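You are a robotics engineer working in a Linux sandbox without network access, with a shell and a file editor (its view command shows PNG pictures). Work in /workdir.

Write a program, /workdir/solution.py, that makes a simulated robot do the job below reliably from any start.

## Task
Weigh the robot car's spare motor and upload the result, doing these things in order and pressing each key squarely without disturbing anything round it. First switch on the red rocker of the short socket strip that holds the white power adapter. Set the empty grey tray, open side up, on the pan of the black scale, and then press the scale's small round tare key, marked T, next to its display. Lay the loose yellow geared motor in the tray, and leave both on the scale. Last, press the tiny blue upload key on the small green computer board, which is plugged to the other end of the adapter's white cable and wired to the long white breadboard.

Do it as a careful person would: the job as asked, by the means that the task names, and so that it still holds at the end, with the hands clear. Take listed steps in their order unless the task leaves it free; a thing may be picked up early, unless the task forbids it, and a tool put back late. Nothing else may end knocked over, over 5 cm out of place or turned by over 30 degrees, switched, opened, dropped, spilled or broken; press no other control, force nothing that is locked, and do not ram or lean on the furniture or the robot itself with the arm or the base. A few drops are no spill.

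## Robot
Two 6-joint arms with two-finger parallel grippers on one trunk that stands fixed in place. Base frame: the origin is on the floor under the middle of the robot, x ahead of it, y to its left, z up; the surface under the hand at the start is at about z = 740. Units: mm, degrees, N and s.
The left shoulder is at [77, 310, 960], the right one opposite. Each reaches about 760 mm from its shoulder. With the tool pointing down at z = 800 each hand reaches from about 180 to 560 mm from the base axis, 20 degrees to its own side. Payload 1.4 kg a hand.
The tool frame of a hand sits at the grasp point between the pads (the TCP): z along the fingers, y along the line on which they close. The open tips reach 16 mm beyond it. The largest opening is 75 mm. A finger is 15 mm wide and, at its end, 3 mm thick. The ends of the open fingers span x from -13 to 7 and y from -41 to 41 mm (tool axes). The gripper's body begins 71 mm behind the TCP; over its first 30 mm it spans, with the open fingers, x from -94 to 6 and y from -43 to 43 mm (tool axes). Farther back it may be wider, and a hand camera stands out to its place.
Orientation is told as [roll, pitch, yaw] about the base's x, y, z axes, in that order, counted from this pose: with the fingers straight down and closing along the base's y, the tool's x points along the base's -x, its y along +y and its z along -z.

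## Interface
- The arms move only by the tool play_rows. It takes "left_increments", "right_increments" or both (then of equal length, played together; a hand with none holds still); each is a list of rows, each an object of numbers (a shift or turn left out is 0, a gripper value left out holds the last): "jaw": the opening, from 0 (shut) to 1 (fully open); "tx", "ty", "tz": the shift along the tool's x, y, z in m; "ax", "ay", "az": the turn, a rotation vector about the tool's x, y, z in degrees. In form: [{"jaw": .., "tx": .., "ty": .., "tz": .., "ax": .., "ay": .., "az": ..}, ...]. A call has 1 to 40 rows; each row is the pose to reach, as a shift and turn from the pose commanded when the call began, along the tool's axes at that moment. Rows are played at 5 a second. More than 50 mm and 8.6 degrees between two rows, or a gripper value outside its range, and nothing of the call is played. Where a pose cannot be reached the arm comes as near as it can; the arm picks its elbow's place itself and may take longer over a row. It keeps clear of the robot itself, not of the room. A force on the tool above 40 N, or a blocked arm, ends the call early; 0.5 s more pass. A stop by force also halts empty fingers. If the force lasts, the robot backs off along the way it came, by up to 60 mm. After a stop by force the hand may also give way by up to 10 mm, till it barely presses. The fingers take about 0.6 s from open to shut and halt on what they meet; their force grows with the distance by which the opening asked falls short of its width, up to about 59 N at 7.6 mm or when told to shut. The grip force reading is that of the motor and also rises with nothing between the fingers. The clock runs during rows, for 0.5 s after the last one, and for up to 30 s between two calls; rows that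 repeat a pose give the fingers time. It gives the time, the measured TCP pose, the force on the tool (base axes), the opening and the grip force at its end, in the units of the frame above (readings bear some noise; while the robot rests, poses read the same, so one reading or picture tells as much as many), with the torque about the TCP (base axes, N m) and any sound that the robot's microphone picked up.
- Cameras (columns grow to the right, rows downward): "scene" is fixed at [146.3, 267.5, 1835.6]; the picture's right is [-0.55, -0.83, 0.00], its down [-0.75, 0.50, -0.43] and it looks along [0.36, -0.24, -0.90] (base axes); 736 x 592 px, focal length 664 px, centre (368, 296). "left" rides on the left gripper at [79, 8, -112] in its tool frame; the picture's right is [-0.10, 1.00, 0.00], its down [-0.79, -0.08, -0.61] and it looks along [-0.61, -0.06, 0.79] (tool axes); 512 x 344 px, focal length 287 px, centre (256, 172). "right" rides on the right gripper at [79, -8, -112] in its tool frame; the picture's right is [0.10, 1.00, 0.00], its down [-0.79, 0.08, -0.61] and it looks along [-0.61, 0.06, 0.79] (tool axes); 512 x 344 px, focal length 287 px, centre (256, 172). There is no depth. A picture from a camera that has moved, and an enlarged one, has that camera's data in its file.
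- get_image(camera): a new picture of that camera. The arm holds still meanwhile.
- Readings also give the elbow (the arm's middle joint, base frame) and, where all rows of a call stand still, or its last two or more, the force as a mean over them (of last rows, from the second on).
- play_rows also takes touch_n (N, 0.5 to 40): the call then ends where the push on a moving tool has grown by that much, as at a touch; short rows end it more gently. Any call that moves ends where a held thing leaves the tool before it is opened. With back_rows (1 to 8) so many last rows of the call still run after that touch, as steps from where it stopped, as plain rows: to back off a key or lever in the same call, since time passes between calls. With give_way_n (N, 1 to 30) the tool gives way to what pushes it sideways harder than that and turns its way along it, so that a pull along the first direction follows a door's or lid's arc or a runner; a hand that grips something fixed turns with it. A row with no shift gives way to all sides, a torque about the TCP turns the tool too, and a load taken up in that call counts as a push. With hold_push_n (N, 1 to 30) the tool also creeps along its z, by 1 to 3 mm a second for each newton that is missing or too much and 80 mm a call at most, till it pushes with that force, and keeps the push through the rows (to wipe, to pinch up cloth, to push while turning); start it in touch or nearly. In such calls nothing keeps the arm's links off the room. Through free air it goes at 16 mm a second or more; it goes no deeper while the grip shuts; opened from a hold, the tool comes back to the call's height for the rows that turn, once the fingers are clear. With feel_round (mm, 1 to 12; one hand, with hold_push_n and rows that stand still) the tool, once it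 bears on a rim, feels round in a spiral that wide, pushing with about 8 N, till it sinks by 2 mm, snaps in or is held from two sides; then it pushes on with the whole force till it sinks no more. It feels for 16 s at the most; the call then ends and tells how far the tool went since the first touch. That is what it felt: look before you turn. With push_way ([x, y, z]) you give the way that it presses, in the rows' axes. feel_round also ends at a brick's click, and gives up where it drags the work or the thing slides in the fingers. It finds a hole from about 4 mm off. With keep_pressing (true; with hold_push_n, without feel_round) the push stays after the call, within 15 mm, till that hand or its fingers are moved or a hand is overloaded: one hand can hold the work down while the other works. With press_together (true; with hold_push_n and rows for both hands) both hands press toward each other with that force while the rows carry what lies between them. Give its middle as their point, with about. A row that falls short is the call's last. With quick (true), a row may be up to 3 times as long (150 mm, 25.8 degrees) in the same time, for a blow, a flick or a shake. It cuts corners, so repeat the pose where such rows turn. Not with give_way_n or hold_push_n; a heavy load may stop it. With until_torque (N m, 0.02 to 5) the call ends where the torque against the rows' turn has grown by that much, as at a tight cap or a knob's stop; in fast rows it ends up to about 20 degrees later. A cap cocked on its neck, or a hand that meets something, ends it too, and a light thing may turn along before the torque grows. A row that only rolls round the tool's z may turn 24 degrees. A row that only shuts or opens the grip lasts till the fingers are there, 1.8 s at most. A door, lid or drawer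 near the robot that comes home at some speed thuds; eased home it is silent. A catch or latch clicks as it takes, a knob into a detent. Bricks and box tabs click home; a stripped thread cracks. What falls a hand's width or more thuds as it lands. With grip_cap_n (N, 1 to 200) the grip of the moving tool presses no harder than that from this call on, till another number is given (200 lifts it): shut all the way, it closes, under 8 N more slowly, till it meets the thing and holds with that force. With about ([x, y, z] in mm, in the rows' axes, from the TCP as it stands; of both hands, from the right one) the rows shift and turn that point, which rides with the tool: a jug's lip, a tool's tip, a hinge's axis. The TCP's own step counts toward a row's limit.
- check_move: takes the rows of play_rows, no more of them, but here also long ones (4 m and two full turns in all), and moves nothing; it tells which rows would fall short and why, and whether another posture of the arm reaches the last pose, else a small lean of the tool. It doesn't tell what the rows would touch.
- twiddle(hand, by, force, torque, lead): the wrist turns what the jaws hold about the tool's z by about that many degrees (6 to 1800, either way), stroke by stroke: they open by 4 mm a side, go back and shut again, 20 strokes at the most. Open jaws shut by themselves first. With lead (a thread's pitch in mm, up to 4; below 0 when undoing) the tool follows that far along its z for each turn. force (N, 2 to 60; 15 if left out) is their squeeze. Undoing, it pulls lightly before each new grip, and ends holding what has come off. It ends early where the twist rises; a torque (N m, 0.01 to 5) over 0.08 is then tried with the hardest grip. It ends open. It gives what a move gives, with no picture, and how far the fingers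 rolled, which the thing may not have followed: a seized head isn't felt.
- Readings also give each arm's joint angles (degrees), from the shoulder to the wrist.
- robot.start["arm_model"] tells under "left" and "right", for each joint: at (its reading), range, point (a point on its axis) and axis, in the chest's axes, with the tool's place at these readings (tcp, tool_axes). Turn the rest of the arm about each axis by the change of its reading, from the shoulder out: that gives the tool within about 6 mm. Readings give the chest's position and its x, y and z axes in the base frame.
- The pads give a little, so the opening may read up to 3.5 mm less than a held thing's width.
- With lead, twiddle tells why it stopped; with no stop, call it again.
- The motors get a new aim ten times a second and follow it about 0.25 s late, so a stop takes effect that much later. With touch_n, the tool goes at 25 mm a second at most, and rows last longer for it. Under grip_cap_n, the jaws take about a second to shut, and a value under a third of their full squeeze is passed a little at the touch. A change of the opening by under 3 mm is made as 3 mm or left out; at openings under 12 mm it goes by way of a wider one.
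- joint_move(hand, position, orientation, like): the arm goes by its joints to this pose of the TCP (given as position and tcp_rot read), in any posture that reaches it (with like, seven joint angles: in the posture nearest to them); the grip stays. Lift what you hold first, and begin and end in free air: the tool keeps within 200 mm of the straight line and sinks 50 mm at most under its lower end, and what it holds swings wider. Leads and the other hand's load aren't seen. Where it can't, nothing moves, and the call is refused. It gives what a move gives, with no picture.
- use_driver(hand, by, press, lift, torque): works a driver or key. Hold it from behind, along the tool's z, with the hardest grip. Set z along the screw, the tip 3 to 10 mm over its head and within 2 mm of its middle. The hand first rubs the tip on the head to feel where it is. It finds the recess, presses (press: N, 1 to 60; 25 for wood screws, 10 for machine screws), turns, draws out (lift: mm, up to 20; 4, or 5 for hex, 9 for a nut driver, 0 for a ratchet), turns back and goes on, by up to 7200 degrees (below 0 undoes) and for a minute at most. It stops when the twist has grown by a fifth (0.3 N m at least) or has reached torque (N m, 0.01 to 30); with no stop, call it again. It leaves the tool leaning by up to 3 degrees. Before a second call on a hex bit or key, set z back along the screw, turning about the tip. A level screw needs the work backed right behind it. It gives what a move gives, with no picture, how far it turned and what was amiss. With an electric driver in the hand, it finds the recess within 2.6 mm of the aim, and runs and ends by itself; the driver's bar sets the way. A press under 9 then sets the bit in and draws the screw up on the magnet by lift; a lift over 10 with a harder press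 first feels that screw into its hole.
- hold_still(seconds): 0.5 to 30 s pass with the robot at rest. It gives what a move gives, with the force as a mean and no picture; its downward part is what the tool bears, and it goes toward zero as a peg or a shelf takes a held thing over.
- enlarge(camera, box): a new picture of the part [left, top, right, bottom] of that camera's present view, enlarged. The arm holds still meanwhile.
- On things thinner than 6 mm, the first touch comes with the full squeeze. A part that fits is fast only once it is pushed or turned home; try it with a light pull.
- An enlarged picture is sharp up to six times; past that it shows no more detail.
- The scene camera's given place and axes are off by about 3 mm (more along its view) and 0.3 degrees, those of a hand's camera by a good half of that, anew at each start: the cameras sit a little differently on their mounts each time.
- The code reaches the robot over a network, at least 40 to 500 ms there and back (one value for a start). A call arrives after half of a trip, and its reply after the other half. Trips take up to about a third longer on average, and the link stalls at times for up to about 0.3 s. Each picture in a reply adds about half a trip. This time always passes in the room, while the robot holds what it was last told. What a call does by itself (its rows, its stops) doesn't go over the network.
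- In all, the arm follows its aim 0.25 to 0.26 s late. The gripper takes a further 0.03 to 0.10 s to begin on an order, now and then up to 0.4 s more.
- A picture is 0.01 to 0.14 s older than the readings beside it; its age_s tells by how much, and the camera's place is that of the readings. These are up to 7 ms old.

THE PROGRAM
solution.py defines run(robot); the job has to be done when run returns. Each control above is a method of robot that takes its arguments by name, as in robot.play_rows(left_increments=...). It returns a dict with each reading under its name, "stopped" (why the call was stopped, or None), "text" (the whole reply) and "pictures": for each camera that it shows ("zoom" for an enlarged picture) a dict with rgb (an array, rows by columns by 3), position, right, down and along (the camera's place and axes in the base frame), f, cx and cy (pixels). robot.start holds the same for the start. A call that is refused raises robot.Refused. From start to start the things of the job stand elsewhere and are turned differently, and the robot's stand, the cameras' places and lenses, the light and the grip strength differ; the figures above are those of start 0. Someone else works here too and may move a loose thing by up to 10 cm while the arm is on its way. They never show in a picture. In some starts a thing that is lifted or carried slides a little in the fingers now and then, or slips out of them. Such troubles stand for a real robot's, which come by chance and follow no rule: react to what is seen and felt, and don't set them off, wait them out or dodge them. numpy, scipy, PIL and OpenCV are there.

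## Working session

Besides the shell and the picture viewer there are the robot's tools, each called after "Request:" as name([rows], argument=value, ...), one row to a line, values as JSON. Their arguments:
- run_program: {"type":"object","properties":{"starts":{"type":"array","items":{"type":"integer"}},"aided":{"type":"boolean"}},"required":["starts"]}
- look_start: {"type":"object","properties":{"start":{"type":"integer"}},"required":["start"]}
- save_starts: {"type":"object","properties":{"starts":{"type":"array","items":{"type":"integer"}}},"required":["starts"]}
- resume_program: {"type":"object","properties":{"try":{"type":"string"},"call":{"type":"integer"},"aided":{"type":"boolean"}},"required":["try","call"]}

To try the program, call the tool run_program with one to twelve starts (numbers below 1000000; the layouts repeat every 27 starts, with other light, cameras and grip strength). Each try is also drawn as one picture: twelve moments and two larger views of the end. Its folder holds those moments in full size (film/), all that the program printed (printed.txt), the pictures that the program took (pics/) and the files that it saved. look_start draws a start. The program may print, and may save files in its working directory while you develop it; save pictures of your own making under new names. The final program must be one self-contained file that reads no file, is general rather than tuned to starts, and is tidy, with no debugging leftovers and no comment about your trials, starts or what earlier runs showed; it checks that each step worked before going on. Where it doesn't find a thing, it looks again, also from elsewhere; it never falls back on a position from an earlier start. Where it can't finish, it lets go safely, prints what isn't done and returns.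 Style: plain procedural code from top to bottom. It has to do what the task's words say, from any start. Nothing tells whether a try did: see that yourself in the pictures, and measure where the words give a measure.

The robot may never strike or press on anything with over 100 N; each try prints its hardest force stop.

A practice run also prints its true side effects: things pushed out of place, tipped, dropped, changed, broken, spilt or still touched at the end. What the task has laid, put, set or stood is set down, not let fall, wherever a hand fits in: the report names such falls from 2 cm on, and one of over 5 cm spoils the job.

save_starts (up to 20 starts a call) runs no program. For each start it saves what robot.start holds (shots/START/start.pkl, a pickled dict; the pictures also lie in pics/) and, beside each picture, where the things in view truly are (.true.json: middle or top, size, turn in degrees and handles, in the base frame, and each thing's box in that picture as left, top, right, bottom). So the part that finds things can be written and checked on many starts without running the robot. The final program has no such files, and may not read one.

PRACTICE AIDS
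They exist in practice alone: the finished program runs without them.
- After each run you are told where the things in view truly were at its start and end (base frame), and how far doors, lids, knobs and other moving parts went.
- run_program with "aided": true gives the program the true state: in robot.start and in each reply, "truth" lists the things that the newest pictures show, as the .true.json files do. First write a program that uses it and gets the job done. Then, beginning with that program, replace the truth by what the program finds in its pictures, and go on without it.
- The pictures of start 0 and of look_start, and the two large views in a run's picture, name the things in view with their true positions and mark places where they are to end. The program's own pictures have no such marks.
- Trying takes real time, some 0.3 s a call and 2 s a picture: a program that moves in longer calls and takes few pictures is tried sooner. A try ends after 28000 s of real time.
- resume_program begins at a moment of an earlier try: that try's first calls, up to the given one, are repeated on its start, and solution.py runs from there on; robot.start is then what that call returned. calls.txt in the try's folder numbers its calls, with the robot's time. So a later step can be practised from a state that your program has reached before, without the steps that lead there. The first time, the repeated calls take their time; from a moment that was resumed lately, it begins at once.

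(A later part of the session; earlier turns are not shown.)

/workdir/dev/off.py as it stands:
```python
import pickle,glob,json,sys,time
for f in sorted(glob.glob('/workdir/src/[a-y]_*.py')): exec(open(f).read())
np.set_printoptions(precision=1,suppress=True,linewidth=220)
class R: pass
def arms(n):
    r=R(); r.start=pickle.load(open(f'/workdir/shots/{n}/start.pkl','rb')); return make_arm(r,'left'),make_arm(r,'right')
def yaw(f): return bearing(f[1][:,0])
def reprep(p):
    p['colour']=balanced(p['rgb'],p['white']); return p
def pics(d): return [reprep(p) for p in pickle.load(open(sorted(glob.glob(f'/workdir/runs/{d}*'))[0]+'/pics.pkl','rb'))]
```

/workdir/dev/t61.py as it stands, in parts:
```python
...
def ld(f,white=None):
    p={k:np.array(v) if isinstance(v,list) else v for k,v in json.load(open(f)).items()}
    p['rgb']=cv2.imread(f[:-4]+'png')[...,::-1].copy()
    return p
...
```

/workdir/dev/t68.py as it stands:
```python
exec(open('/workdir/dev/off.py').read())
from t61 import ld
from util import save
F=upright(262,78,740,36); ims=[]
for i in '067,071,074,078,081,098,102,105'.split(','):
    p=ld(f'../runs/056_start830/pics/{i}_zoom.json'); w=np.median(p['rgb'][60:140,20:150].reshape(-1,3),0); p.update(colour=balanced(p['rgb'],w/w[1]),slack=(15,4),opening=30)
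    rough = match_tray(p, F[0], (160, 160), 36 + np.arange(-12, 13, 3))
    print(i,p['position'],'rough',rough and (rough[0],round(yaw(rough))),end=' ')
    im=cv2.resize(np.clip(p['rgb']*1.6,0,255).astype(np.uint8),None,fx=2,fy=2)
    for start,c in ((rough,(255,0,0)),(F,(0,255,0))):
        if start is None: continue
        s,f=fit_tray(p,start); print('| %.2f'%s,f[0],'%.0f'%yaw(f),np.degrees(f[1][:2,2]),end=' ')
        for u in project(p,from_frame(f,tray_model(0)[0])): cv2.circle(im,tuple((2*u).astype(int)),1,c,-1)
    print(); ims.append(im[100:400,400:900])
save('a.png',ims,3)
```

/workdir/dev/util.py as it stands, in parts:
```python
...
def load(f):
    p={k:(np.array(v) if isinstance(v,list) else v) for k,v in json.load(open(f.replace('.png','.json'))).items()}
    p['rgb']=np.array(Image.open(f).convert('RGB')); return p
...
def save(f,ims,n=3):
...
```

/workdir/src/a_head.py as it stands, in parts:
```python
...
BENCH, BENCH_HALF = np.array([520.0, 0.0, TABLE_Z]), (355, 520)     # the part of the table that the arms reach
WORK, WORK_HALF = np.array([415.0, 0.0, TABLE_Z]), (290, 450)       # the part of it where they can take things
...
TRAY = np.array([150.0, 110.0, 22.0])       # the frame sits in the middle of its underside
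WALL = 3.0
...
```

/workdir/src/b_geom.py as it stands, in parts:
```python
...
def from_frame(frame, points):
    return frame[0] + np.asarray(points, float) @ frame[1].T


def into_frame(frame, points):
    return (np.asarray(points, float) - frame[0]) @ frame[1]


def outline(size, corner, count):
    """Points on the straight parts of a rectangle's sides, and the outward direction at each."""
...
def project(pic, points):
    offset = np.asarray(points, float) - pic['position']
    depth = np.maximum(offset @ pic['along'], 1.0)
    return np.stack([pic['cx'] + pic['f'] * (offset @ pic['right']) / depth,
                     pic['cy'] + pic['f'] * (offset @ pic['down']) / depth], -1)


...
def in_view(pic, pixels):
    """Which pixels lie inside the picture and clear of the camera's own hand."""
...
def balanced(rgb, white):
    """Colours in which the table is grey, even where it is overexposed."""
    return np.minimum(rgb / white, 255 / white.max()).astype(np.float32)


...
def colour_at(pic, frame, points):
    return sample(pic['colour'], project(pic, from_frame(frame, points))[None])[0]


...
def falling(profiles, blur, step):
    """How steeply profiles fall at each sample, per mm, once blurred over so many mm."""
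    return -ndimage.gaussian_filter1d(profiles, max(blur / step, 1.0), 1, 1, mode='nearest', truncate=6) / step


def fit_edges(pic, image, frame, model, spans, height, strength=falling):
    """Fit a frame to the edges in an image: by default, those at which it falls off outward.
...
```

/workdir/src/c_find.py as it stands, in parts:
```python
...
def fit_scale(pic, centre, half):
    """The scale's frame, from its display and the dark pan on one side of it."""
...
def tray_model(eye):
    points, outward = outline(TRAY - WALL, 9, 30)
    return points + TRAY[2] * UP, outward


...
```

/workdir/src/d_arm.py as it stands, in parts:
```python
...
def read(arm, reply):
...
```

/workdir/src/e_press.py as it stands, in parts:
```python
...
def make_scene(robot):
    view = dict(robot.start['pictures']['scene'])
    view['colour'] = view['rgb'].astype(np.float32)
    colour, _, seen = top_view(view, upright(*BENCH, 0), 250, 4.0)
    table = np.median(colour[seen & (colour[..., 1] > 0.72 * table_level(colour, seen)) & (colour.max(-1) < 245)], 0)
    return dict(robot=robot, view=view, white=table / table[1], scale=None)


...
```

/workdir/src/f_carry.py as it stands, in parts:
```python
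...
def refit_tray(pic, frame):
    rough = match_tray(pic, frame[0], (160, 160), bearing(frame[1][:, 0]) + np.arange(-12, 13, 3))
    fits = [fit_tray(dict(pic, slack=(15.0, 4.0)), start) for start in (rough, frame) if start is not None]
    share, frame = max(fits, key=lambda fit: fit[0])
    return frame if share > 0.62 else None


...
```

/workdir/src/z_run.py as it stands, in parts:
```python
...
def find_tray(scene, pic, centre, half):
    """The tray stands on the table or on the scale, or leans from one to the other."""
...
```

```bash
cd /workdir; cat src/f_carry.py; cat dev/t55.py
```

```text
# ---------------------------------------------------------------- moving things
# A hold is the hand's pose in the frame of the thing that it grips.

def held_pose(frame, hold, height=0.0):
    return from_frame(frame, hold[0]) + height * UP, frame[1] @ hold[1]


def holds_at(place, yaw, pitches, leans):
    """Holds that close across a direction, either way round, pitched along it and leaning across it; with costs.

    A positive pitch brings the wide side of the fingers down toward the table, a negative one the camera.
    """
    holds = []
    for side, pitch, lean in product((0, 180), pitches, leans):
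        axes = turn(UP, yaw + side) @ rotation([lean, 0, 0]) @ rotation([0, pitch, 0]) @ DOWN
        holds.append((max(-pitch / 12, (pitch / 12) ** 2) + abs(lean) / 2.5, (place + abs(lean) / 6 * UP, axes)))
    return holds


def finger_cost(pic, level, pose, sides, opening):
    """A cost for poses at which a finger would come down close to some other thing."""
    spots = [[x, side * (opening / 2 + y), 0] for side in sides for x in (-12, 0, 12) for y in (2, 12)]
    colour = colour_at(pic, (pose[0] + 8 * UP, pose[1]), spots)
    return 6 * np.mean((colour[:, 1] < 0.45 * level) | (yellowness(colour) > 0.3))


def usable(arm, pose, bend):
    """Whether the arm reaches a pose and the hand keeps off the robot's stand there, both truly and as it is read."""
    bulk = np.vstack([from_frame(pose, BULK), from_frame(tcp_for(arm, pose), BULK + TIP)])
    return not np.any((bulk[:, 0] < STAND_X) & (bulk[:, 2] < STAND_Z)) and posture(arm, pose, bend) is not None


def carry_frames(start, goal, spin, clearance, shares):
    """A thing's frames on the straight way to above a goal, level and at the height that clearance(place) gives."""
    places = start[0] + np.outer(shares, goal[0] - start[0])
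    return [upright(*place[:2], clearance(place), bearing(start[1][:, 0]) + share * spin)
            for place, share in zip(places, shares)]


def plan_move(arm, start, holds, goals, clearance):
    """The cheapest hold and goal for which the whole way is usable, and the thing's turn on the way.

    After repeated failures the holds' costs are shuffled, so that another one gets a try.
    """
    options = []
    shuffle = 2 * max(arm['tries'] - 2, 0) * np.random.default_rng(arm['tries']).random(len(holds))
    for (hold_cost, hold), extra in zip(holds, shuffle):
        grasp = held_pose(start, hold)
        if not (usable(arm, grasp, 36) and usable(arm, held_pose(start, hold, 45), 36)):
            continue
        for goal_cost, goal in goals:
            place = held_pose(goal, hold)
            headings = [heading(arm, pose[0]) for pose in (grasp, place)]
            rolls = wrap(np.array([bearing(pose[1][:, 1]) - 90 for pose in (grasp, place)]) - headings)
            rough = headings[1] + rolls[1] - headings[0] - rolls[0]
            spin = rough + wrap(bearing(goal[1][:, 0]) - bearing(start[1][:, 0]) - rough)
            if abs(rolls[1]) < 115:
                cost = hold_cost + extra + goal_cost + abs(spin) / 150 + (abs(rolls[0]) > 100)
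                options.append((cost, hold, goal, spin))
    for bend in (46, 36):
        for _, hold, goal, spin in sorted(options, key=lambda option: option[0]):
            way = carry_frames(start, goal, spin, clearance, np.linspace(1, 0, 9)) + [goal]
            if all(usable(arm, held_pose(frame, hold), bend) for frame in way):
                return hold, goal, spin
    raise Trouble('the %s arm has no way to take a thing to its place' % arm['hand'])


def viewpoint(axes, centre, distance, slant):
    """The pose from which the hand camera sees a place at a distance and at an angle to the fingers.

    The camera stays ahead of the robot's stand, which would hide the place.
    """
    lens = centre - distance * axes @ turn([0, -1, 0], slant)[:, 2]
    lens[0] = max(lens[0], STAND_X + 15)
    return lens - axes @ (LENS - TIP), axes


def approach(arm, view, jaw, frame, fit, middle, radius):
    """Look at a thing from a viewpoint, or from farther back, till a look agrees with what was known before."""
    axes, centre, distance, slant = view
    misses = 0
    for _ in range(6):
        glide(arm, raised(arm, viewpoint(axes, centre, distance + 35 * misses, slant), 0), jaw=jaw)
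        change = sight(arm, frame, fit, middle, radius + 30 * misses)
        if change is not None and change < 5:
            return
        misses += change is None
        if misses > 2:
            break
    raise Trouble('the %s hand camera does not find a thing where it was seen' % arm['hand'])


def sight_scale(arm, scale):
    """Set the arm's error near the pan by a look at the display."""
    view = (turn(UP, heading(arm, scale[0]) + 70) @ DOWN, scale[0], 215, 18)
    go_over(arm, viewpoint(*view))
    approach(arm, view, 0, scale, refit_scale, np.zeros(3), 55)
    arm['error at scale'] = arm['error']


def grip(arm, grasp, opening, least, most):
    """Come down round a thing and shut the fingers on a width between two bounds."""
    glide(arm, (grasp[0] + 45 * UP, grasp[1]), 18.0, opening)
    glide(arm, (grasp[0] + 28 * UP, grasp[1]), 8.0)
    if lower(arm, grasp[0], grasp[0][2]):
        play(arm, [arm['touch']])
        if above(arm, grasp[0]) > CLOSE:
            raise Trouble('the fingers came down on something')
    arm['holding'] = True
    set_jaw(arm, 0)
    if not least < arm['opening'] < most:
        set_jaw(arm, opening)
        arm['holding'] = False
        raise Trouble('the fingers did not shut on what was expected')


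def draw_out(arm, frame, size, hold):
    """Slide what the hand holds out from under the robot's stand, if it lies there.  Returns its new frame."""
    shift = STAND_X - from_frame(frame, outline(size, 3, 2)[0])[:, 0].min()
    if shift > 0:
        frame = (frame[0] + [shift, 0, 0], frame[1])
        glide(arm, held_pose(frame, hold, 4), 8.0)
    return frame


def carry(arm, start, hold, goal, spin, clearance):
    """Lift what the hand holds and take it to above a goal on the scale."""
    count = int(max(np.linalg.norm(goal[0] - start[0]) / 9, abs(spin) / 3.5)) + 2
    shares = (1 - np.cos(np.linspace(0, np.pi, count + 1))) / 2
    frames, first_error = carry_frames(start, goal, spin, clearance, shares), arm['error']
    for _ in range(2):
        glide(arm, held_pose(frames[0], hold), 8.0)
    path = [arm['joints']]
    for share, frame in zip(shares[1:], frames[1:]):
        arm['error'] = first_error + share * (arm['error at scale'] - first_error)
        path.append(reach(arm, held_pose(frame, hold), path[-1]))
    for first in range(1, len(path), 12):
        follow(arm, path[first:first + 12])


def set_down(arm, place):
    """Lower what the hand holds till it stands, let go of it and lift the fingers straight out."""
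    if lower(arm, place, min(place[2] - 25, TABLE_Z)):
        play(arm, [arm['touch']] * 2)
    for opening in arm['opening'] + np.array([6, 18]):
        set_jaw(arm, min(opening, 75))
    arm['holding'] = False
    glide(arm, (pose_of(arm)[0] + 40 * UP, pose_of(arm)[1]), 8.0)


def let_go(arm):
    """Set down whatever the hand may still hold, right where it is."""
    if arm['holding']:
        rest(arm, 1.0)
        if arm['opening'] > 0.7:
            set_down(arm, pose_of(arm)[0])
        arm['holding'] = False


def move_tray(arm, pic, tray, scale):
    """Take the tray by a wall and set it on the pan, its long side along the scale's front.

    If no hold serves for that close to the robot's stand, the tray is only brought forward.
    """
    level, holds = table_level(*top_view(pic, tray, 250, 5.0)[::2]), []
    for wall, yaw in ((TRAY[0] / 2, 0), (TRAY[1] / 2, 90), (TRAY[0] / 2, 180), (TRAY[1] / 2, 270)):
        for aside in (0, 20, -20):
            for cost, hold in holds_at(turn(UP, yaw) @ [wall - WALL / 2, aside, 6], yaw + 90, range(-24, 13, 12), [0]):
                outer = np.sign(hold[1][:, 1] @ turn(UP, yaw)[:, 0])
                cost += abs(aside) / 8 + finger_cost(pic, level, held_pose(tray, hold), [outer], 30)
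                holds.append((cost, hold))
    goals = [(abs(askew) / 8, (from_frame(scale, PAN), scale[1] @ turn(UP, yaw + askew)))
             for yaw in (0, 180) for askew in (0, 10, -10, 20, -20)]
    if tray[0][0] < CRAMPED_X:
        goals.append((20, (np.r_[CRAMPED_X + 30, tray[0][1:]], tray[1])))

    def clearance(place):
        return SCALE_Z + 18

    sight_scale(arm, scale)
    hold, goal, spin = plan_move(arm, tray, holds, goals, clearance)
    grasp = held_pose(tray, hold)
    centre = tray[0] + 0.7 * grasp[1][:, 1] * ((grasp[0] - tray[0]) @ grasp[1][:, 1])
    views = [(grasp[1], centre, 290, 27), (grasp[1], grasp[0], 196, 24)]
    go_over(arm, viewpoint(*views[0]))
    if tray[0][2] == TABLE_Z:
        for view in views:
            approach(arm, view, 30, tray, refit_tray, 11 * UP, 200)
    grip(arm, grasp, 30, 0.7, 6)
    carry(arm, draw_out(arm, tray, TRAY, hold), hold, goal, spin, clearance)
    set_down(arm, held_pose(goal, hold)[0])


def move_motor(arm, pic, motor, tray):
    """Take the motor by its gearbox and lay it in the tray or, if no one hold serves for that, at a handier place.

    Close to the robot's stand the fingers may have to come down askew; they turn the motor into line as they shut.
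    """
    level = table_level(*top_view(pic, motor, 250, 5.0)[::2])
    holds = [(cost + abs(askew) / 3 + finger_cost(pic, level, held_pose(motor, hold), [1, -1], 40), hold)
             for askew in (range(-60, 61, 20) if motor[0][0] < CRAMPED_X else [0])
             for cost, hold in holds_at(MOTOR_HOLD, askew, range(-36, 25, 12), range(-24, 25, 12))]
    inward = tray[1][:, 0] * np.sign((shoulder(arm) - tray[0]) @ tray[1][:, 0])
    goals = [(shift / 30, upright(*(tray[0] + shift * inward + 2 * UP), yaw))
             for shift in (0, 12, 22) for yaw in range(0, 360, 15)]
    halfway = bare_spots(arm, pic)[0]
    goals += [(12, upright(*halfway, yaw)) for yaw in range(0, 360, 30)]

    def clearance(place):
        beyond = np.max(np.abs(into_frame(tray, place)[:2]) - TRAY[:2] / 2)
        return np.interp(beyond, [45, 85], [tray[0][2] + TRAY[2] + 16, SCALE_Z + 14])

    arm['error'] = arm['error at scale']
    hold, goal, spin = plan_move(arm, motor, holds, goals, clearance)
    grasp, opening = held_pose(motor, hold), 40 + 40 * abs(hold[1][0, 1])
    view = (grasp[1], motor[0], 205, 26 + 17 * min(grasp[1][2, 0], 0))
    go_over(arm, viewpoint(*view))
    approach(arm, view, 40, motor, refit_motor, 11 * UP, 55)
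    grip(arm, grasp, opening, 14, 27)
    carry(arm, draw_out(arm, motor, MOTOR_SIZE, hold), hold, goal, spin, clearance)
    set_down(arm, held_pose(goal, hold)[0])


def refit_rocker(pic, frame):
    return fit_rocker(pic, frame[0])[0]


def refit_scale(pic, frame):
    return fit_scale(pic, frame[0], (90, 90))


def refit_board(pic, frame):
    return fit_board(pic, from_frame(frame, RINGS.mean(0)))


def refit_tray(pic, frame):
    rough = match_tray(pic, frame[0], (160, 160), bearing(frame[1][:, 0]) + np.arange(-12, 13, 3))
    fits = [fit_tray(dict(pic, slack=(15.0, 4.0)), start) for start in (rough, frame) if start is not None]
    share, frame = max(fits, key=lambda fit: fit[0])
    return frame if share > 0.62 else None


def refit_motor(pic, frame):
    for rough in motor_candidates(pic, frame[0], (70, 70)):
        return fit_motor(dict(pic, slack=(10.0, 1.5)), rough) or rough
    return None


exec(open('/workdir/dev/off.py').read())
if len(sys.argv)>1: exec(open(sys.argv[1]).read())
from multiprocessing import Pool
cv2.setNumThreads(1)
import os
if not os.path.exists('/tmp/trays2.pkl'):
    V=[]
    for d in sorted(glob.glob('/workdir/runs/03[0-9]_*/pics.pkl')):
        for i,p in enumerate(pickle.load(open(d,'rb'))):
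            if p['cam']!='scene' and 'frame' in p and abs(p['opening']-30)<2 and p['frame'][0][2]==740: V.append((d.split('/')[3].replace('_start',':')+':%d'%i,p))
    old=pickle.load(open('/tmp/trays.pkl','rb')); V=old+[v for v in V if v[0] not in dict(old)]
    pickle.dump(V,open('/tmp/trays2.pkl','wb'))
views=pickle.load(open('/tmp/trays2.pkl','rb'))
def one(i):
    n,p=views[i]; p=reprep(dict(p)); rng=np.random.default_rng(i); out=[]
    fr=p['frame']; ref=refit_tray(p,fr); tip=p['pose'][0]
    if ref is None: return [n+' None']
    for k in range(5):
        q=dict(p); Rm=rotation(rng.normal(0,2,3)); q['position']=tip+Rm@(p['position']-tip)+rng.normal(0,[8,8,8])
        for a in('right','down','along'): q[a]=Rm@p[a]
        tq=tip+(q['position']-tip-Rm@(p['position']-tip))
        g=refit_tray(q,fr)
        if g is None: out.append(f'{n} {k} none'); continue
        d=into_frame(g,tq)-into_frame(ref,tip)
        if np.linalg.norm(d)>7: out.append(f'{n} {k} {d}')
    return out
with Pool(os.cpu_count()) as P: o=sum(P.map(one,range(len(views))),[])
print(len(views),len(o),' | '.join(o))
```

```bash
cd /workdir/dev; time python3 t68.py; time python3 t55.py; nproc
```

```text
067 [405.9 -52.  959.5] rough (array([249.5,  85.5, 740. ]), 30) | 0.87 [265.9  73.2 753.4] 27 [ 0.6 -7.4] | 0.87 [266.   73.1 753.4] 27 [ 0.6 -7.4] 
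071 [420.8 -68.3 985.8] rough (array([252.,  88., 740.]), 30) | 0.91 [267.8  75.1 754.8] 26 [ 0.6 -7.8] | 0.91 [267.9  75.  754.9] 26 [ 0.5 -7.8] 
074 [ 420.4 -113.8  988.7] rough (array([254.5,  93. , 740. ]), 30) | 0.78 [268.9  72.7 748.9] 30 [ 2.3 -1.2] | 0.77 [269.   72.6 748.8] 30 [ 2.4 -1. ] 
078 [ 422.3 -123.2  974.7] rough (array([254.5,  93. , 740. ]), 30) | 0.78 [270.4  70.2 749.2] 29 [ 2.1 -1.3] | 0.77 [270.5  70.  749.2] 29 [ 2.1 -1.1] 
081 [ 436.5 -141.   999.3] rough (array([254.5,  95.5, 740. ]), 30) | 0.80 [271.4  71.9 749.2] 29 [ 2.1 -0.8] | 0.80 [271.5  71.8 749.1] 30 [ 2.1 -0.6] 
098 [406.7 -50.7 959.5] rough (array([249.5,  85.5, 740. ]), 30) | 0.98 [257.8  83.1 747.7] 29 [ 2.5 -1.8] | 0.98 [257.8  83.1 747.7] 29 [ 2.5 -1.8] 
102 [408.5 -54.5 962.4] rough (array([249.5,  85.5, 740. ]), 30) | 0.89 [257.9  83.4 747.8] 29 [ 2.8 -1.7] | 0.89 [257.9  83.5 747.8] 29 [ 2.8 -1.7] 
105 [389.   13.6 901.4] rough (array([244.5,  83. , 740. ]), 33) | 0.95 [251.9  82.2 746.8] 30 [ 2.6 -1.6] | 0.95 [251.9  82.2 746.7] 30 [ 2.6 -1.6] 
130 23 026:10:13 3 none | 026:15:12 2 none | 027:17:13 4 none | 027:23:13 0 [ 2.1 -7.2 -6.9] | 028:24:40 None | 028:24:41 None | 028:24:42 None | 029:0:13 0 none | 029:4:13 None | 029:4:14 0 none | 030:31:21 2 none | 030:31:21 4 none | 030:4:12 0 none | 030:45:13 3 [ 6.7 -1.1 -5.7] | 034:116:13 4 [ 7.6 -1.3 -6.1] | 034:25:13 0 [-8.  11.8  0.2] | 034:25:13 1 [-6.3 -0.8  3.2] | 034:25:13 4 [-10.6  -1.2   4.9] | 034:25:14 2 [-6.9 -0.3  3.5] | 035:63:13 0 none | 035:63:14 4 none | 036:85:31 1 none | 039:225:13 2 none
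2
real	0m5.389s
user	0m5.387s
sys	0m0.168s

real	1m31.716s
user	2m51.684s
sys	0m0.601s
```

View /workdir/dev/a.png

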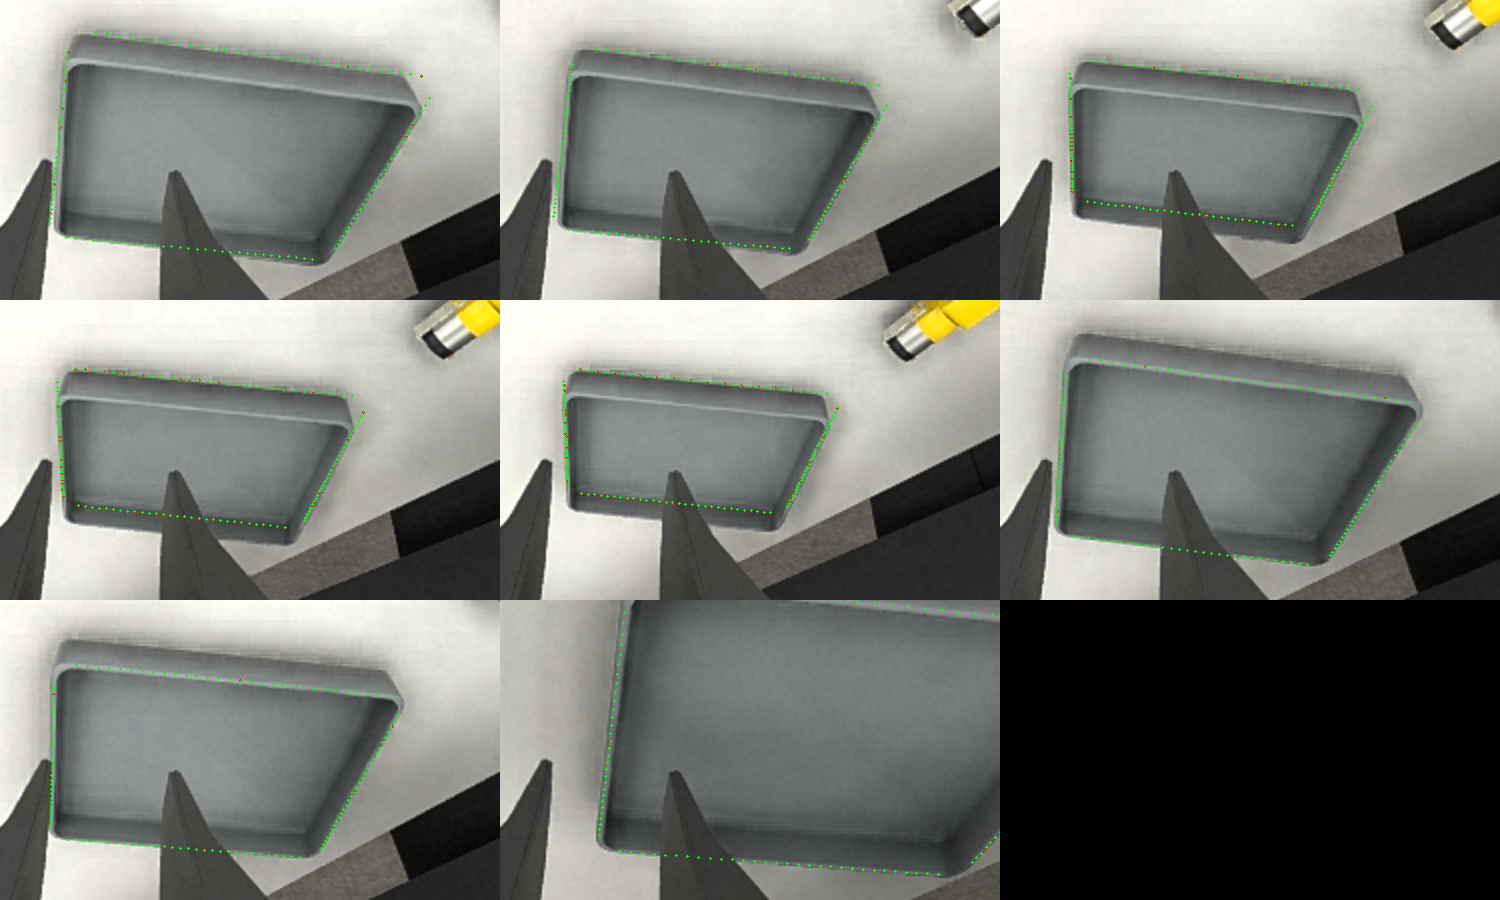

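```bash
cd /workdir/dev; cat off.py | head -30; cat > /tmp/rim2.py <<'EOF'
def rim_strength(slant, profiles, blur, step):
    """High where a strip is lighter than the walls beside it and the tray's blue ends: a shadow's edge has no blue.

    Where the view slants in from outside, a wall shows beyond the rim, and the blue ends at its foot.
    """
    def at(values, offset):
        rows, columns = np.indices(values.shape)
        return ndimage.map_coordinates(values, [rows, columns + offset / step], order=1, mode='nearest')

    light = falling(profiles[..., 0], blur, step)
    blue = falling(ndimage.uniform_filter1d(profiles[..., 1], 5, 0), 3.0, step)
    strip = np.maximum(-at(light, -WALL / 2), 0) + np.maximum(at(light, WALL / 2), 0) * (slant > -0.15)
    return (strip + 0.02) * np.clip(at(blue, WALL / 2 + TRAY[2] * np.maximum(slant, 0)) / 0.006, 0.1, 1.5)


def fit_tray(pic, frame):
    """The share of the tray's rim that is found where it should be seen, and the tray's frame."""
    floor = np.percentile(colour_at(pic, frame, outline(TRAY / 3, 0, 9)[0])[:, 1], 70)
    red, green, blue = cv2.split(np.log(cv2.GaussianBlur(pic['colour'], (0, 0), 0.9) + 10))
    image = cv2.merge([np.minimum(green, np.float32(np.log(1.15 * floor + 10))), blue - red])
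    eye = into_frame(frame, pic['position'])
    rim, outward = tray_model(eye)
    strength = partial(rim_strength, ((eye - rim) * outward).sum(1, keepdims=True) / eye[2])
    frame, good = fit_edges(pic, image, frame, tray_model, (30.0, 22.0, 14.0, 8.0, 5.0), frame[0][2], strength)
    shown = in_view(pic, project(pic, from_frame(frame, rim)))
    enough = np.sum(good.reshape(4, -1).sum(1) > 3) >= 3
    return good.sum() / max(shown.sum(), 1) if enough else 0.0, frame
EOF
sed "1a exec(open('/tmp/rim2.py').read())" t68.py > t69.py; python3 t69.py; python3 t55.py /tmp/rim2.py
```

```text
import pickle,glob,json,sys,time
for f in sorted(glob.glob('/workdir/src/[a-y]_*.py')): exec(open(f).read())
np.set_printoptions(precision=1,suppress=True,linewidth=220)
class R: pass
def arms(n):
    r=R(); r.start=pickle.load(open(f'/workdir/shots/{n}/start.pkl','rb')); return make_arm(r,'left'),make_arm(r,'right')
def yaw(f): return bearing(f[1][:,0])
def reprep(p):
    p['colour']=balanced(p['rgb'],p['white']); return p
def pics(d): return [reprep(p) for p in pickle.load(open(sorted(glob.glob(f'/workdir/runs/{d}*'))[0]+'/pics.pkl','rb'))]
067 [405.9 -52.  959.5] rough (array([249.5,  85.5, 740. ]), 30) | 0.79 [257.8  83.1 747.5] 29 [ 2.7 -1.7] | 0.79 [257.8  83.1 747.5] 29 [ 2.7 -1.7] 
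071 [420.8 -68.3 985.8] rough (array([252.,  88., 740.]), 30) | 0.71 [259.6  85.  748.8] 29 [ 2.2 -1.8] | 0.72 [259.6  85.  748.8] 29 [ 2.2 -1.8] 
074 [ 420.4 -113.8  988.7] rough (array([254.5,  93. , 740. ]), 30) | 0.66 [261.2  86.6 750.3] 29 [ 2.7 -1.8] | 0.66 [261.2  86.6 750.3] 29 [ 2.7 -1.9] 
078 [ 422.3 -123.2  974.7] rough (array([254.5,  93. , 740. ]), 30) | 0.66 [261.9  85.6 750.5] 29 [ 2.6 -1.6] | 0.67 [262.   85.4 750.6] 29 [ 2.5 -1.7] 
081 [ 436.5 -141.   999.3] rough (array([254.5,  95.5, 740. ]), 30) | 0.65 [262.6  88.  750.6] 29 [ 2.4 -1.4] | 0.65 [262.7  88.  750.6] 29 [ 2.4 -1.4] 
098 [406.7 -50.7 959.5] rough (array([249.5,  85.5, 740. ]), 30) | 0.90 [257.7  83.2 747.6] 29 [ 2.6 -1.8] | 0.91 [257.7  83.2 747.6] 29 [ 2.6 -1.8] 
102 [408.5 -54.5 962.4] rough (array([249.5,  85.5, 740. ]), 30) | 0.69 [257.7  83.7 747.6] 29 [ 2.9 -1.5] | 0.69 [257.6  83.7 747.6] 29 [ 2.9 -1.6] 
105 [389.   13.6 901.4] rough (array([244.5,  83. , 740. ]), 33) | 0.95 [251.6  82.3 746.6] 30 [ 2.6 -1.5] | 0.95 [251.8  82.3 746.7] 30 [ 2.6 -1.5] 
130 24 026:10:13 3 none | 026:15:12 2 none | 026:5:12 3 [29.1 -1.8 13.3] | 027:17:13 4 none | 027:19:11 1 none | 027:23:13 0 [ 2.3 -7.6 -7.1] | 028:24:40 None | 028:24:41 None | 028:24:42 None | 029:0:13 0 none | 029:4:13 None | 029:4:14 0 none | 030:31:21 2 none | 030:31:21 4 none | 030:4:12 0 none | 030:45:13 3 [ 6.7 -1.1 -5.8] | 034:25:13 0 [-14.9  -0.5   5.7] | 034:25:13 1 [-6.2 -0.8  3.3] | 034:25:13 4 [-15.1  -0.8   5.9] | 034:25:14 2 [-11.7  -0.4   5.9] | 035:63:13 0 none | 035:63:14 4 none | 036:85:31 1 none | 039:225:13 2 none
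```

```bash
cd /workdir/dev; cat > /tmp/rim3.py <<'EOF'
exec(open('/tmp/rim2.py').read())
def rim_strength(slant, profiles, blur, step):
    def at(values, offset):
        rows, columns = np.indices(values.shape)
        return ndimage.map_coordinates(values, [rows, columns + offset / step], order=1, mode='nearest')

    light = falling(profiles[..., 0], blur, step)
    blue = falling(ndimage.uniform_filter1d(profiles[..., 1], 5, 0), 3.0, step)
    strip = np.maximum(-at(light, -WALL / 2), 0) + np.maximum(at(light, WALL / 2), 0) * (slant > -0.15)
    return np.sqrt((strip + 0.02) * np.clip(at(blue, WALL / 2 + TRAY[2] * np.maximum(slant, 0)) / 0.006, 0.1, 1.5))
EOF
sed "1a exec(open('/tmp/rim3.py').read())" t68.py > t69.py; python3 t69.py; python3 t55.py /tmp/rim3.py
```

```text
067 [405.9 -52.  959.5] rough (array([249.5,  85.5, 740. ]), 30) | 0.98 [257.9  83.  747.6] 29 [ 2.6 -1.8] | 0.98 [257.9  83.1 747.6] 29 [ 2.6 -1.8] 
071 [420.8 -68.3 985.8] rough (array([252.,  88., 740.]), 30) | 0.97 [259.7  84.9 748.8] 29 [ 2.2 -1.8] | 0.97 [259.7  84.9 748.8] 29 [ 2.2 -1.8] 
074 [ 420.4 -113.8  988.7] rough (array([254.5,  93. , 740. ]), 30) | 0.98 [261.4  86.4 750.4] 29 [ 2.6 -1.9] | 0.98 [261.4  86.4 750.4] 29 [ 2.6 -1.9] 
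078 [ 422.3 -123.2  974.7] rough (array([254.5,  93. , 740. ]), 30) | 0.99 [262.2  85.2 750.7] 29 [ 2.4 -1.8] | 0.99 [262.2  85.2 750.7] 29 [ 2.5 -1.8] 
081 [ 436.5 -141.   999.3] rough (array([254.5,  95.5, 740. ]), 30) | 0.99 [263.2  87.3 750.8] 29 [ 2.2 -1.8] | 0.99 [263.1  87.3 750.8] 29 [ 2.3 -1.8] 
098 [406.7 -50.7 959.5] rough (array([249.5,  85.5, 740. ]), 30) | 0.98 [257.7  83.2 747.6] 29 [ 2.6 -1.8] | 0.98 [257.7  83.2 747.6] 29 [ 2.5 -1.8] 
102 [408.5 -54.5 962.4] rough (array([249.5,  85.5, 740. ]), 30) | 0.97 [257.8  83.5 747.8] 29 [ 2.8 -1.7] | 0.97 [257.8  83.5 747.8] 29 [ 2.9 -1.7] 
105 [389.   13.6 901.4] rough (array([244.5,  83. , 740. ]), 33) | 0.95 [251.6  82.3 746.6] 30 [ 2.6 -1.5] | 0.95 [251.8  82.3 746.7] 30 [ 2.6 -1.5] 
130 26 026:15:12 2 none | 026:5:12 3 [10.4 -0.   5.5] | 027:17:13 4 none | 027:23:13 0 [ 2.1 -7.3 -7.1] | 028:24:40 None | 028:24:41 None | 028:24:42 None | 029:0:13 0 none | 029:4:12 3 [ 4.1 -9.5  0.7] | 029:4:13 None | 029:4:14 0 [  3.5  24.3 -38.1] | 029:4:14 1 [-3.5 11.6 -9.7] | 029:4:14 2 [ -3.6  11.4 -10.3] | 029:4:14 4 [-3.5 11.8 -9.6] | 030:31:21 2 none | 030:31:21 4 none | 030:4:12 0 none | 030:45:13 3 [ 6.7 -1.1 -5.7] | 034:25:13 0 [-15.   -0.6   5.6] | 034:25:13 1 [-6.3 -0.8  3.2] | 034:25:13 4 [-15.3  -0.9   5.9] | 034:25:14 2 [-7.  -0.2  3.4] | 035:63:13 0 none | 035:63:14 4 none | 036:85:31 1 none | 039:225:13 2 none
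```

```bash
cd /workdir/dev; cat > t70.py <<'EOF'
exec(open('/workdir/dev/off.py').read())
old=(rim_strength,fit_tray)
from util import save
views=dict(pickle.load(open('/tmp/trays2.pkl','rb')))
ims=[]
for n in sys.argv[1].split(','):
    p=reprep(dict(views[n])); im=cv2.resize(p['rgb'],None,fx=1.45,fy=1.45)
    for k,c in ((0,(255,0,0)),(1,(0,255,0))):
        if k==0: rim_strength,fit_tray=old
        else: exec(open('/tmp/rim3.py').read())
        f=refit_tray(p,p['frame'])
        print(n,k,f and (f[0],round(yaw(f)),np.degrees(f[1][:2,2]),round(fit_tray(dict(p,slack=(15,4)),f)[0],2)))
        if f:
            for u in project(p,from_frame(f,tray_model(0)[0])): cv2.circle(im,tuple((1.45*u).astype(int)),2-k,c,-1)
    ims.append(im)
save('a.png',ims,2)
EOF
python3 t70.py 029:4:14,034:25:13,026:5:12,029:4:12
```

```text
029:4:14 0 (array([367.5, -75. , 717. ]), 14, array([ 6.9, -4.9]), np.float64(0.98))
029:4:14 1 (array([368.7, -70.2, 711.5]), 12, array([ 3.3, -3. ]), np.float64(0.89))
034:25:13 0 (array([414.8,  60.9, 741.8]), 0, array([-0.1, -0.1]), np.float64(0.87))
034:25:13 1 (array([415.6,  62. , 740.9]), 0, array([-0.2, -0.3]), np.float64(0.99))
026:5:12 0 (array([351.9,  36.4, 750.5]), 120, array([-1.3,  4.2]), np.float64(0.99))
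026:5:12 1 (array([351.9,  36.4, 750.5]), 120, array([-1.2,  4.2]), np.float64(0.99))
029:4:12 0 (array([360.4, -69.6, 723.8]), 14, array([ 5.2, -5. ]), np.float64(0.99))
029:4:12 1 (array([360.4, -69.6, 723.8]), 14, array([ 5.2, -5. ]), np.float64(0.99))
```

View /workdir/dev/a.png

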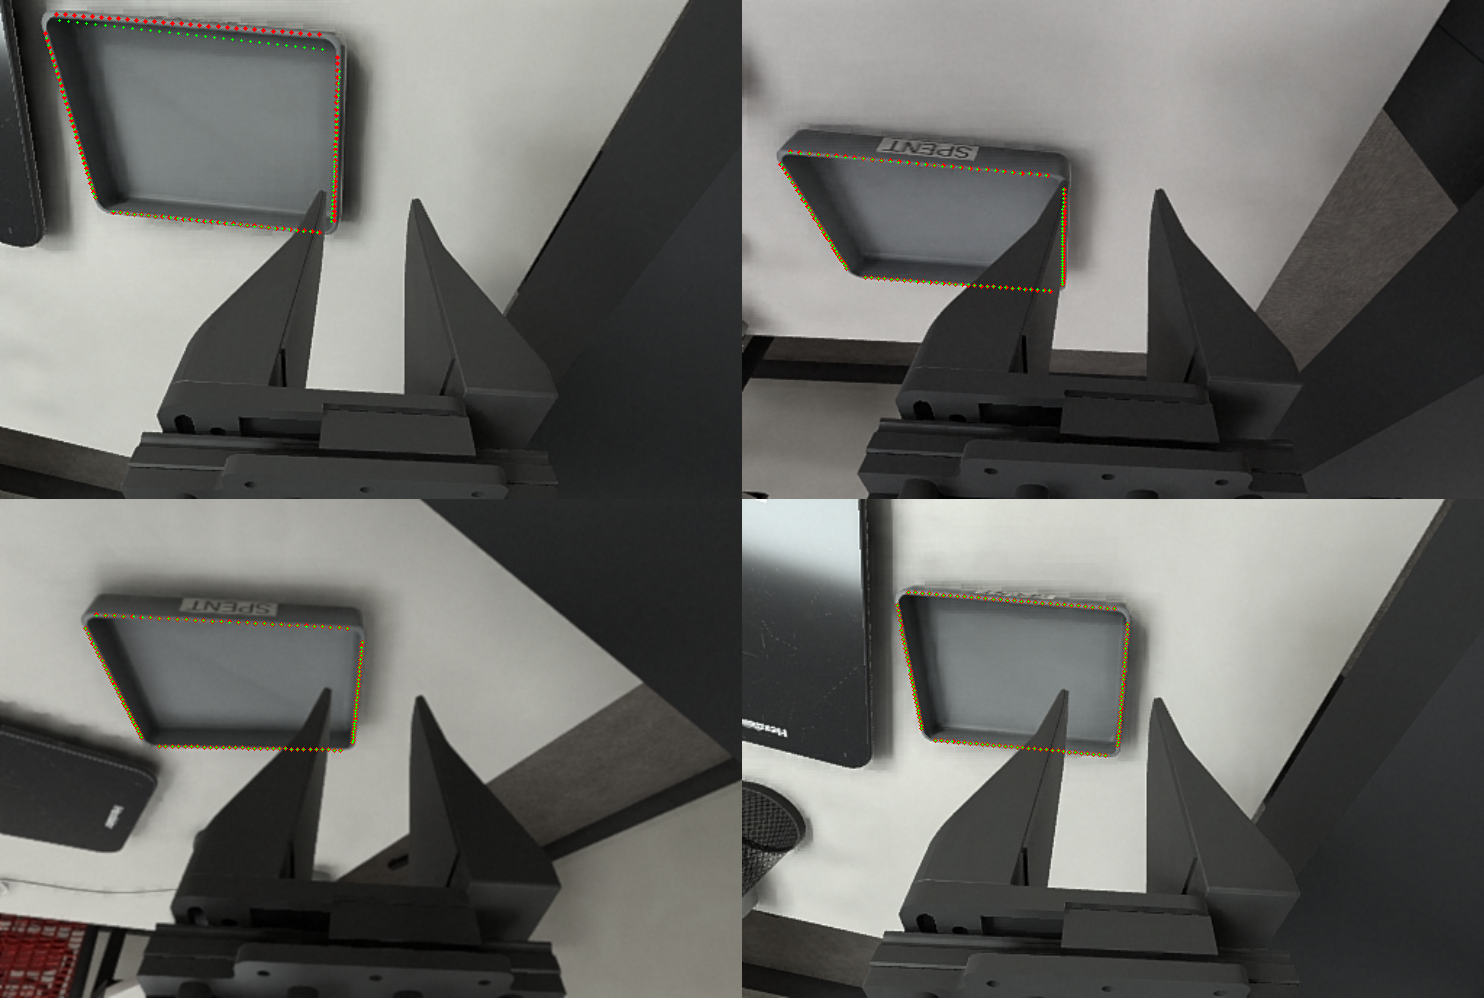

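```bash
cd /workdir/dev; cat t61.py | head -20; cat t56.py; ls ../runs | sed 's/_start.*//' | uniq -c | tail -25 | tr '\n' ' '; sed -n 55,85p ../runs/056_start830/calls.txt | cut -c1-200; ls ../runs/056_start830 ../runs/056_start830/pics | head -30
```

```text
exec(open('/workdir/dev/off.py').read()); exec(open('/workdir/src/z_run.py').read())
def ld(f,white=None):
    p={k:np.array(v) if isinstance(v,list) else v for k,v in json.load(open(f)).items()}
    p['rgb']=cv2.imread(f[:-4]+'png')[...,::-1].copy()
    return p
def diag(pic,centre,half):
    colour, places, seen = top_view(pic, upright(*centre + 14 * UP, 0), half, max(half) / 350)
    yellow = ndimage.binary_opening(seen & (yellowness(colour) > 0.4), iterations=2)
    for frame, length, width, cells in blobs(yellow, places, 200, 9000):
        round_it = colour_at(pic, frame, outline((108, 56), 0, 15)[0] - 9 * UP)[:, 1]
        v=frame[0]-pic['position']
        print('  blob',frame[0],'yaw %.0f L %.1f W %.1f area %.0f calm %.2f slant %.0f'%(yaw(frame),length,width,cells.sum()*(max(half)/350)**2,np.mean(np.abs(np.diff(round_it)) < 0.08 * table_level(colour, seen)),np.degrees(np.arccos(-unit(v)[2]))))
if __name__=='__main__':
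    d='047_start407'
    r=R(); r.start={'pictures':{'scene':ld(f'../runs/{d}/pics/000_scene.json')}}; s=make_scene(r)
    for i in ('160','216'):
        p=ld(f'../runs/{d}/pics/{i}_scene.json'); p.update(colour=balanced(p['rgb'],s['white']),slack=(.1,.1),owner=s); print(i,p['position'],p['f'])
        diag(p,WORK,WORK_HALF)
    d='047_start411'
    for i in '147,150,154,157,160,169,172,175,179,207,211'.split(','):
exec(open('/workdir/dev/off.py').read()); exec(open('/workdir/src/z_run.py').read())
for d in sys.argv[1:]:
    s=None; print(d,end=': ')
    for f in sorted(glob.glob(f'../runs/{d}/pics/*_scene.json'))[1:]:
        p={k:np.array(v) if isinstance(v,list) else v for k,v in json.load(open(f)).items()}
        p['rgb']=cv2.imread(f[:-4]+'png')[...,::-1].copy()
        if s is None: r=R(); r.start={'pictures':{'scene':p}}; s=make_scene(r)
        p.update(colour=balanced(p['rgb'],s['white']),slack=(.1,.1),owner=s)
        if s['scale'] is None: s.update(scale=fit_scale(p,BENCH,BENCH_HALF),bare=p)
        t=find_tray(s,p,WORK,WORK_HALF); m=motor_candidates(p,WORK,WORK_HALF)
        print(f.split('/')[-1][:3],'T',t and '%.0f,%.0f/%.0f'%(*t[0][:2],yaw(t)),'M',m and '%.0f,%.0f/%.0f'%(*m[0][0][:2],yaw(m[0])),end=' | ')
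    print()
      1 028       3 029       6 030       2 034       8 035       2 036       1 037      12 038       1 039      12 040      12 041       1 042       1 043       1 044       1 045       5 046      12 047       1 048      12 055      12 056       1 057       1 058       1 059       1 060       8 061 55 73.1 s enlarge
56 75.1 s play_rows
57 76.5 s hold_still
58 76.7 s enlarge
59 78.4 s play_rows
60 79.8 s hold_still
61 80.0 s enlarge
62 81.3 s play_rows
63 82.7 s hold_still
64 82.9 s enlarge
65 84.5 s play_rows
66 85.9 s hold_still
67 86.0 s enlarge
68 88.2 s joint_move
69 88.4 s get_image
70 92.2 s joint_move
71 94.2 s play_rows
72 95.6 s hold_still
73 95.8 s enlarge
74 97.5 s play_rows
75 99.0 s hold_still
76 99.1 s enlarge
77 103.8 s play_rows
78 105.0 s joint_move
79 106.5 s play_rows
80 107.9 s hold_still
81 108.1 s enlarge
82 109.8 s play_rows
83 111.2 s hold_still
84 111.4 s enlarge
85 114.1 s play_rows
../runs/056_start830:
calls.txt
film
film.png
pics
printed.txt
solution.py

../runs/056_start830/pics:
000_left.json
000_left.png
000_right.json
000_right.png
000_scene.json
000_scene.png
002_scene.json
002_scene.png
003_zoom.json
003_zoom.png
008_zoom.json
008_zoom.png
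014_zoom.json
014_zoom.png
019_zoom.json
019_zoom.png
042_zoom.json
042_zoom.png
046_scene.json
046_scene.png
051_zoom.json
```

```bash
cd /workdir/dev; cat > t71.py <<'EOF'
exec(open('/workdir/dev/t61.py').read().split("def diag")[0])
from multiprocessing import Pool
cv2.setNumThreads(1)
def one(d):
    out=[]; s=None; tray=None
    for f in sorted(glob.glob(f'{d}/pics/*.json'))[3:]:
        if f.endswith('scene.json'):
            p=ld(f)
            if s is None: r=R(); r.start={'pictures':{'scene':p}}; s=make_scene(r)
            p.update(colour=balanced(p['rgb'],s['white']),slack=(.1,.1),owner=s)
            if s['scale'] is None: s.update(scale=fit_scale(p,BENCH,BENCH_HALF),bare=p)
            tray=find_tray(s,p,WORK,WORK_HALF)
            if tray is not None and tray[0][2]>741: break
        elif f.endswith('zoom.json'):
            j=json.load(open(f))
            if j['position'][2]<1200 and j['f']<1300 and tray is not None:
                p=ld(f)
                if j['f']>1.25*json.load(open(f'{d}/pics/000_right.json'))['f']: 
                    white=None; continue
                px=p['rgb'].reshape(-1,3).astype(float); g=px[:,1]; w=np.median(px[(g>np.percentile(g,75))&(px.max(1)<250)],0) if ((g>np.percentile(g,75))&(px.max(1)<250)).any() else np.ones(3)
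                p.update(white=w/w[1],opening=30,slack=(25.,6.),frame=tray)
                out.append((d.split('/')[-1].replace('_start',':')+':'+f.split('/')[-1][:3],p))
    return out
ds=[d for r in ('040','041','047','055','056') for d in sorted(glob.glob(f'/workdir/runs/{r}_start*'))]
with Pool(2) as P: V=sum(P.map(one,ds),[])
print(len(V)); pickle.dump(V,open('/tmp/trays3.pkl','wb'))
EOF
time python3 t71.py
cat > t72.py <<'EOF'
exec(open('/workdir/dev/off.py').read())
from multiprocessing import Pool
cv2.setNumThreads(1)
V=pickle.load(open('/tmp/trays3.pkl','rb'))
vers=[(rim_strength,fit_tray)]
for f in sys.argv[1:]:
    exec(open(f).read()); vers.append((rim_strength,fit_tray))
def one(i):
    global rim_strength,fit_tray
    n,p=V[i]; p=reprep(dict(p)); res=[]
    for rim_strength,fit_tray in vers:
        f=refit_tray(p,p['frame'])
        res.append(f and (f,fit_tray(dict(p,slack=(15,4)),f)[0]))
    return n,res
with Pool(2) as P: O=P.map(one,range(len(V)))
pickle.dump(O,open('/tmp/o72.pkl','wb'))
for k in range(len(vers)):
    sh=np.array([r[k][1] if r[k] else 0 for n,r in O]); print(k,'none',(sh==0).sum(),'<.75',((sh>0)&(sh<.75)).sum(),'<.9',((sh>0)&(sh<.9)).sum(),'mean',sh[sh>0].mean().round(3))
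for n,r in O:
    ok=[x for x in r if x]
    if (ok and len(ok)<len(r)) or (ok and max(np.linalg.norm(x[0][0]-ok[0][0][0]) for x in ok)>2.5):
        print(n,*['| '+(f'{x[0][0]} {yaw(x[0]):.0f} {x[1]:.2f}' if x else 'None') for x in r])
EOF
time python3 t72.py /tmp/rim3.py
```

```text
213
0 none 28 <.75 4 <.9 55 mean 0.921
1 none 26 <.75 6 <.9 45 mean 0.932
040:238:081 | None | [263.7  -7.4 738.6] 153 0.65
047:406:075 | [347.  -10.  747.4] 80 0.76 | [340.8 -10.3 750.7] 86 0.73
055:818:075 | None | [333.9  49.9 744.7] 31 0.80
056:830:067 | [265.9  73.1 753.4] 27 0.97 | [257.9  83.  747.6] 29 0.98
056:830:071 | [267.9  75.  754.9] 26 0.91 | [259.7  84.9 748.8] 29 0.97
056:830:074 | [269.   72.6 748.8] 30 0.90 | [261.4  86.4 750.4] 29 0.98
056:830:078 | [270.4  70.2 749.2] 29 0.91 | [262.2  85.2 750.7] 29 0.99
056:830:081 | [271.4  71.9 749.1] 29 0.90 | [263.1  87.3 750.8] 29 0.99
056:832:063 | [292.5 -15.1 746.1] 153 0.87 | [285.  -11.9 743.7] 153 0.97
056:832:066 | [290.8 -13.4 746.4] 153 0.90 | [282.7 -10.2 743.5] 153 1.00
056:832:070 | [295.5 -16.7 746.5] 152 0.93 | [286.2 -12.9 743.4] 153 0.98
056:832:073 | [297.  -17.3 746.6] 152 0.93 | [287.2 -13.3 743.3] 153 0.99
056:832:080 | [267.4  -6.1 739.7] 153 0.69 | [264.2  -5.2 738.4] 153 0.71
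real	3m15.167s
user	5m59.842s
sys	0m1.963s

real	1m14.191s
user	2m11.669s
sys	0m0.887s
```

```bash
cd /workdir/dev; sed -i "s#views=dict(pickle.load(open('/tmp/trays2.pkl','rb')))#views=dict(pickle.load(open('/tmp/trays2.pkl','rb'))+pickle.load(open('/tmp/trays3.pkl','rb')))#" t70.py; python3 t70.py 040:238:081,047:406:075,055:818:075,056:832:063; python3 -c "
import pickle
print([n for n,r in pickle.load(open('/tmp/o72.pkl','rb')) if r[1] is None])
print([(n,round(r[1][1],2)) for n,r in pickle.load(open('/tmp/o72.pkl','rb')) if r[1] and r[1][1]<.8])"
```

```text
040:238:081 0 None
040:238:081 1 (array([263.7,  -7.4, 738.6]), 153, array([-0.1, -0. ]), np.float64(0.65))
047:406:075 0 (array([347. , -10. , 747.4]), 80, array([3.8, 4.8]), np.float64(0.76))
047:406:075 1 (array([340.8, -10.3, 750.7]), 86, array([-1.5,  0.6]), np.float64(0.73))
055:818:075 0 None
055:818:075 1 (array([333.9,  49.9, 744.7]), 31, array([-2.5, -0.9]), np.float64(0.8))
056:832:063 0 (array([292.5, -15.1, 746.1]), 153, array([ 1.3, -5.5]), np.float64(0.87))
056:832:063 1 (array([285. , -11.9, 743.7]), 153, array([-1.9, -2.9]), np.float64(0.97))
['040:228:070', '040:228:073', '041:52018:069', '041:52018:090', '041:52018:094', '041:52018:097', '041:52018:111', '041:52018:114', '041:52018:118', '041:52018:131', '041:52018:134', '041:52018:137', '041:52018:150', '041:52018:153', '041:52018:157', '041:52018:169', '041:52018:172', '041:52018:176', '041:52018:188', '041:52018:191', '041:52018:194', '041:52018:207', '041:52018:210', '041:52018:213', '056:833:076', '056:833:080']
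[('040:234:073', np.float64(0.68)), ('040:235:062', np.float64(0.8)), ('040:238:081', np.float64(0.65)), ('047:405:076', np.float64(0.78)), ('047:406:075', np.float64(0.73)), ('047:410:081', np.float64(0.76)), ('055:812:074', np.float64(0.78)), ('055:818:075', np.float64(0.8)), ('055:821:077', np.float64(0.78)), ('055:822:069', np.float64(0.7)), ('056:827:106', np.float64(0.69)), ('056:832:080', np.float64(0.71))]
```

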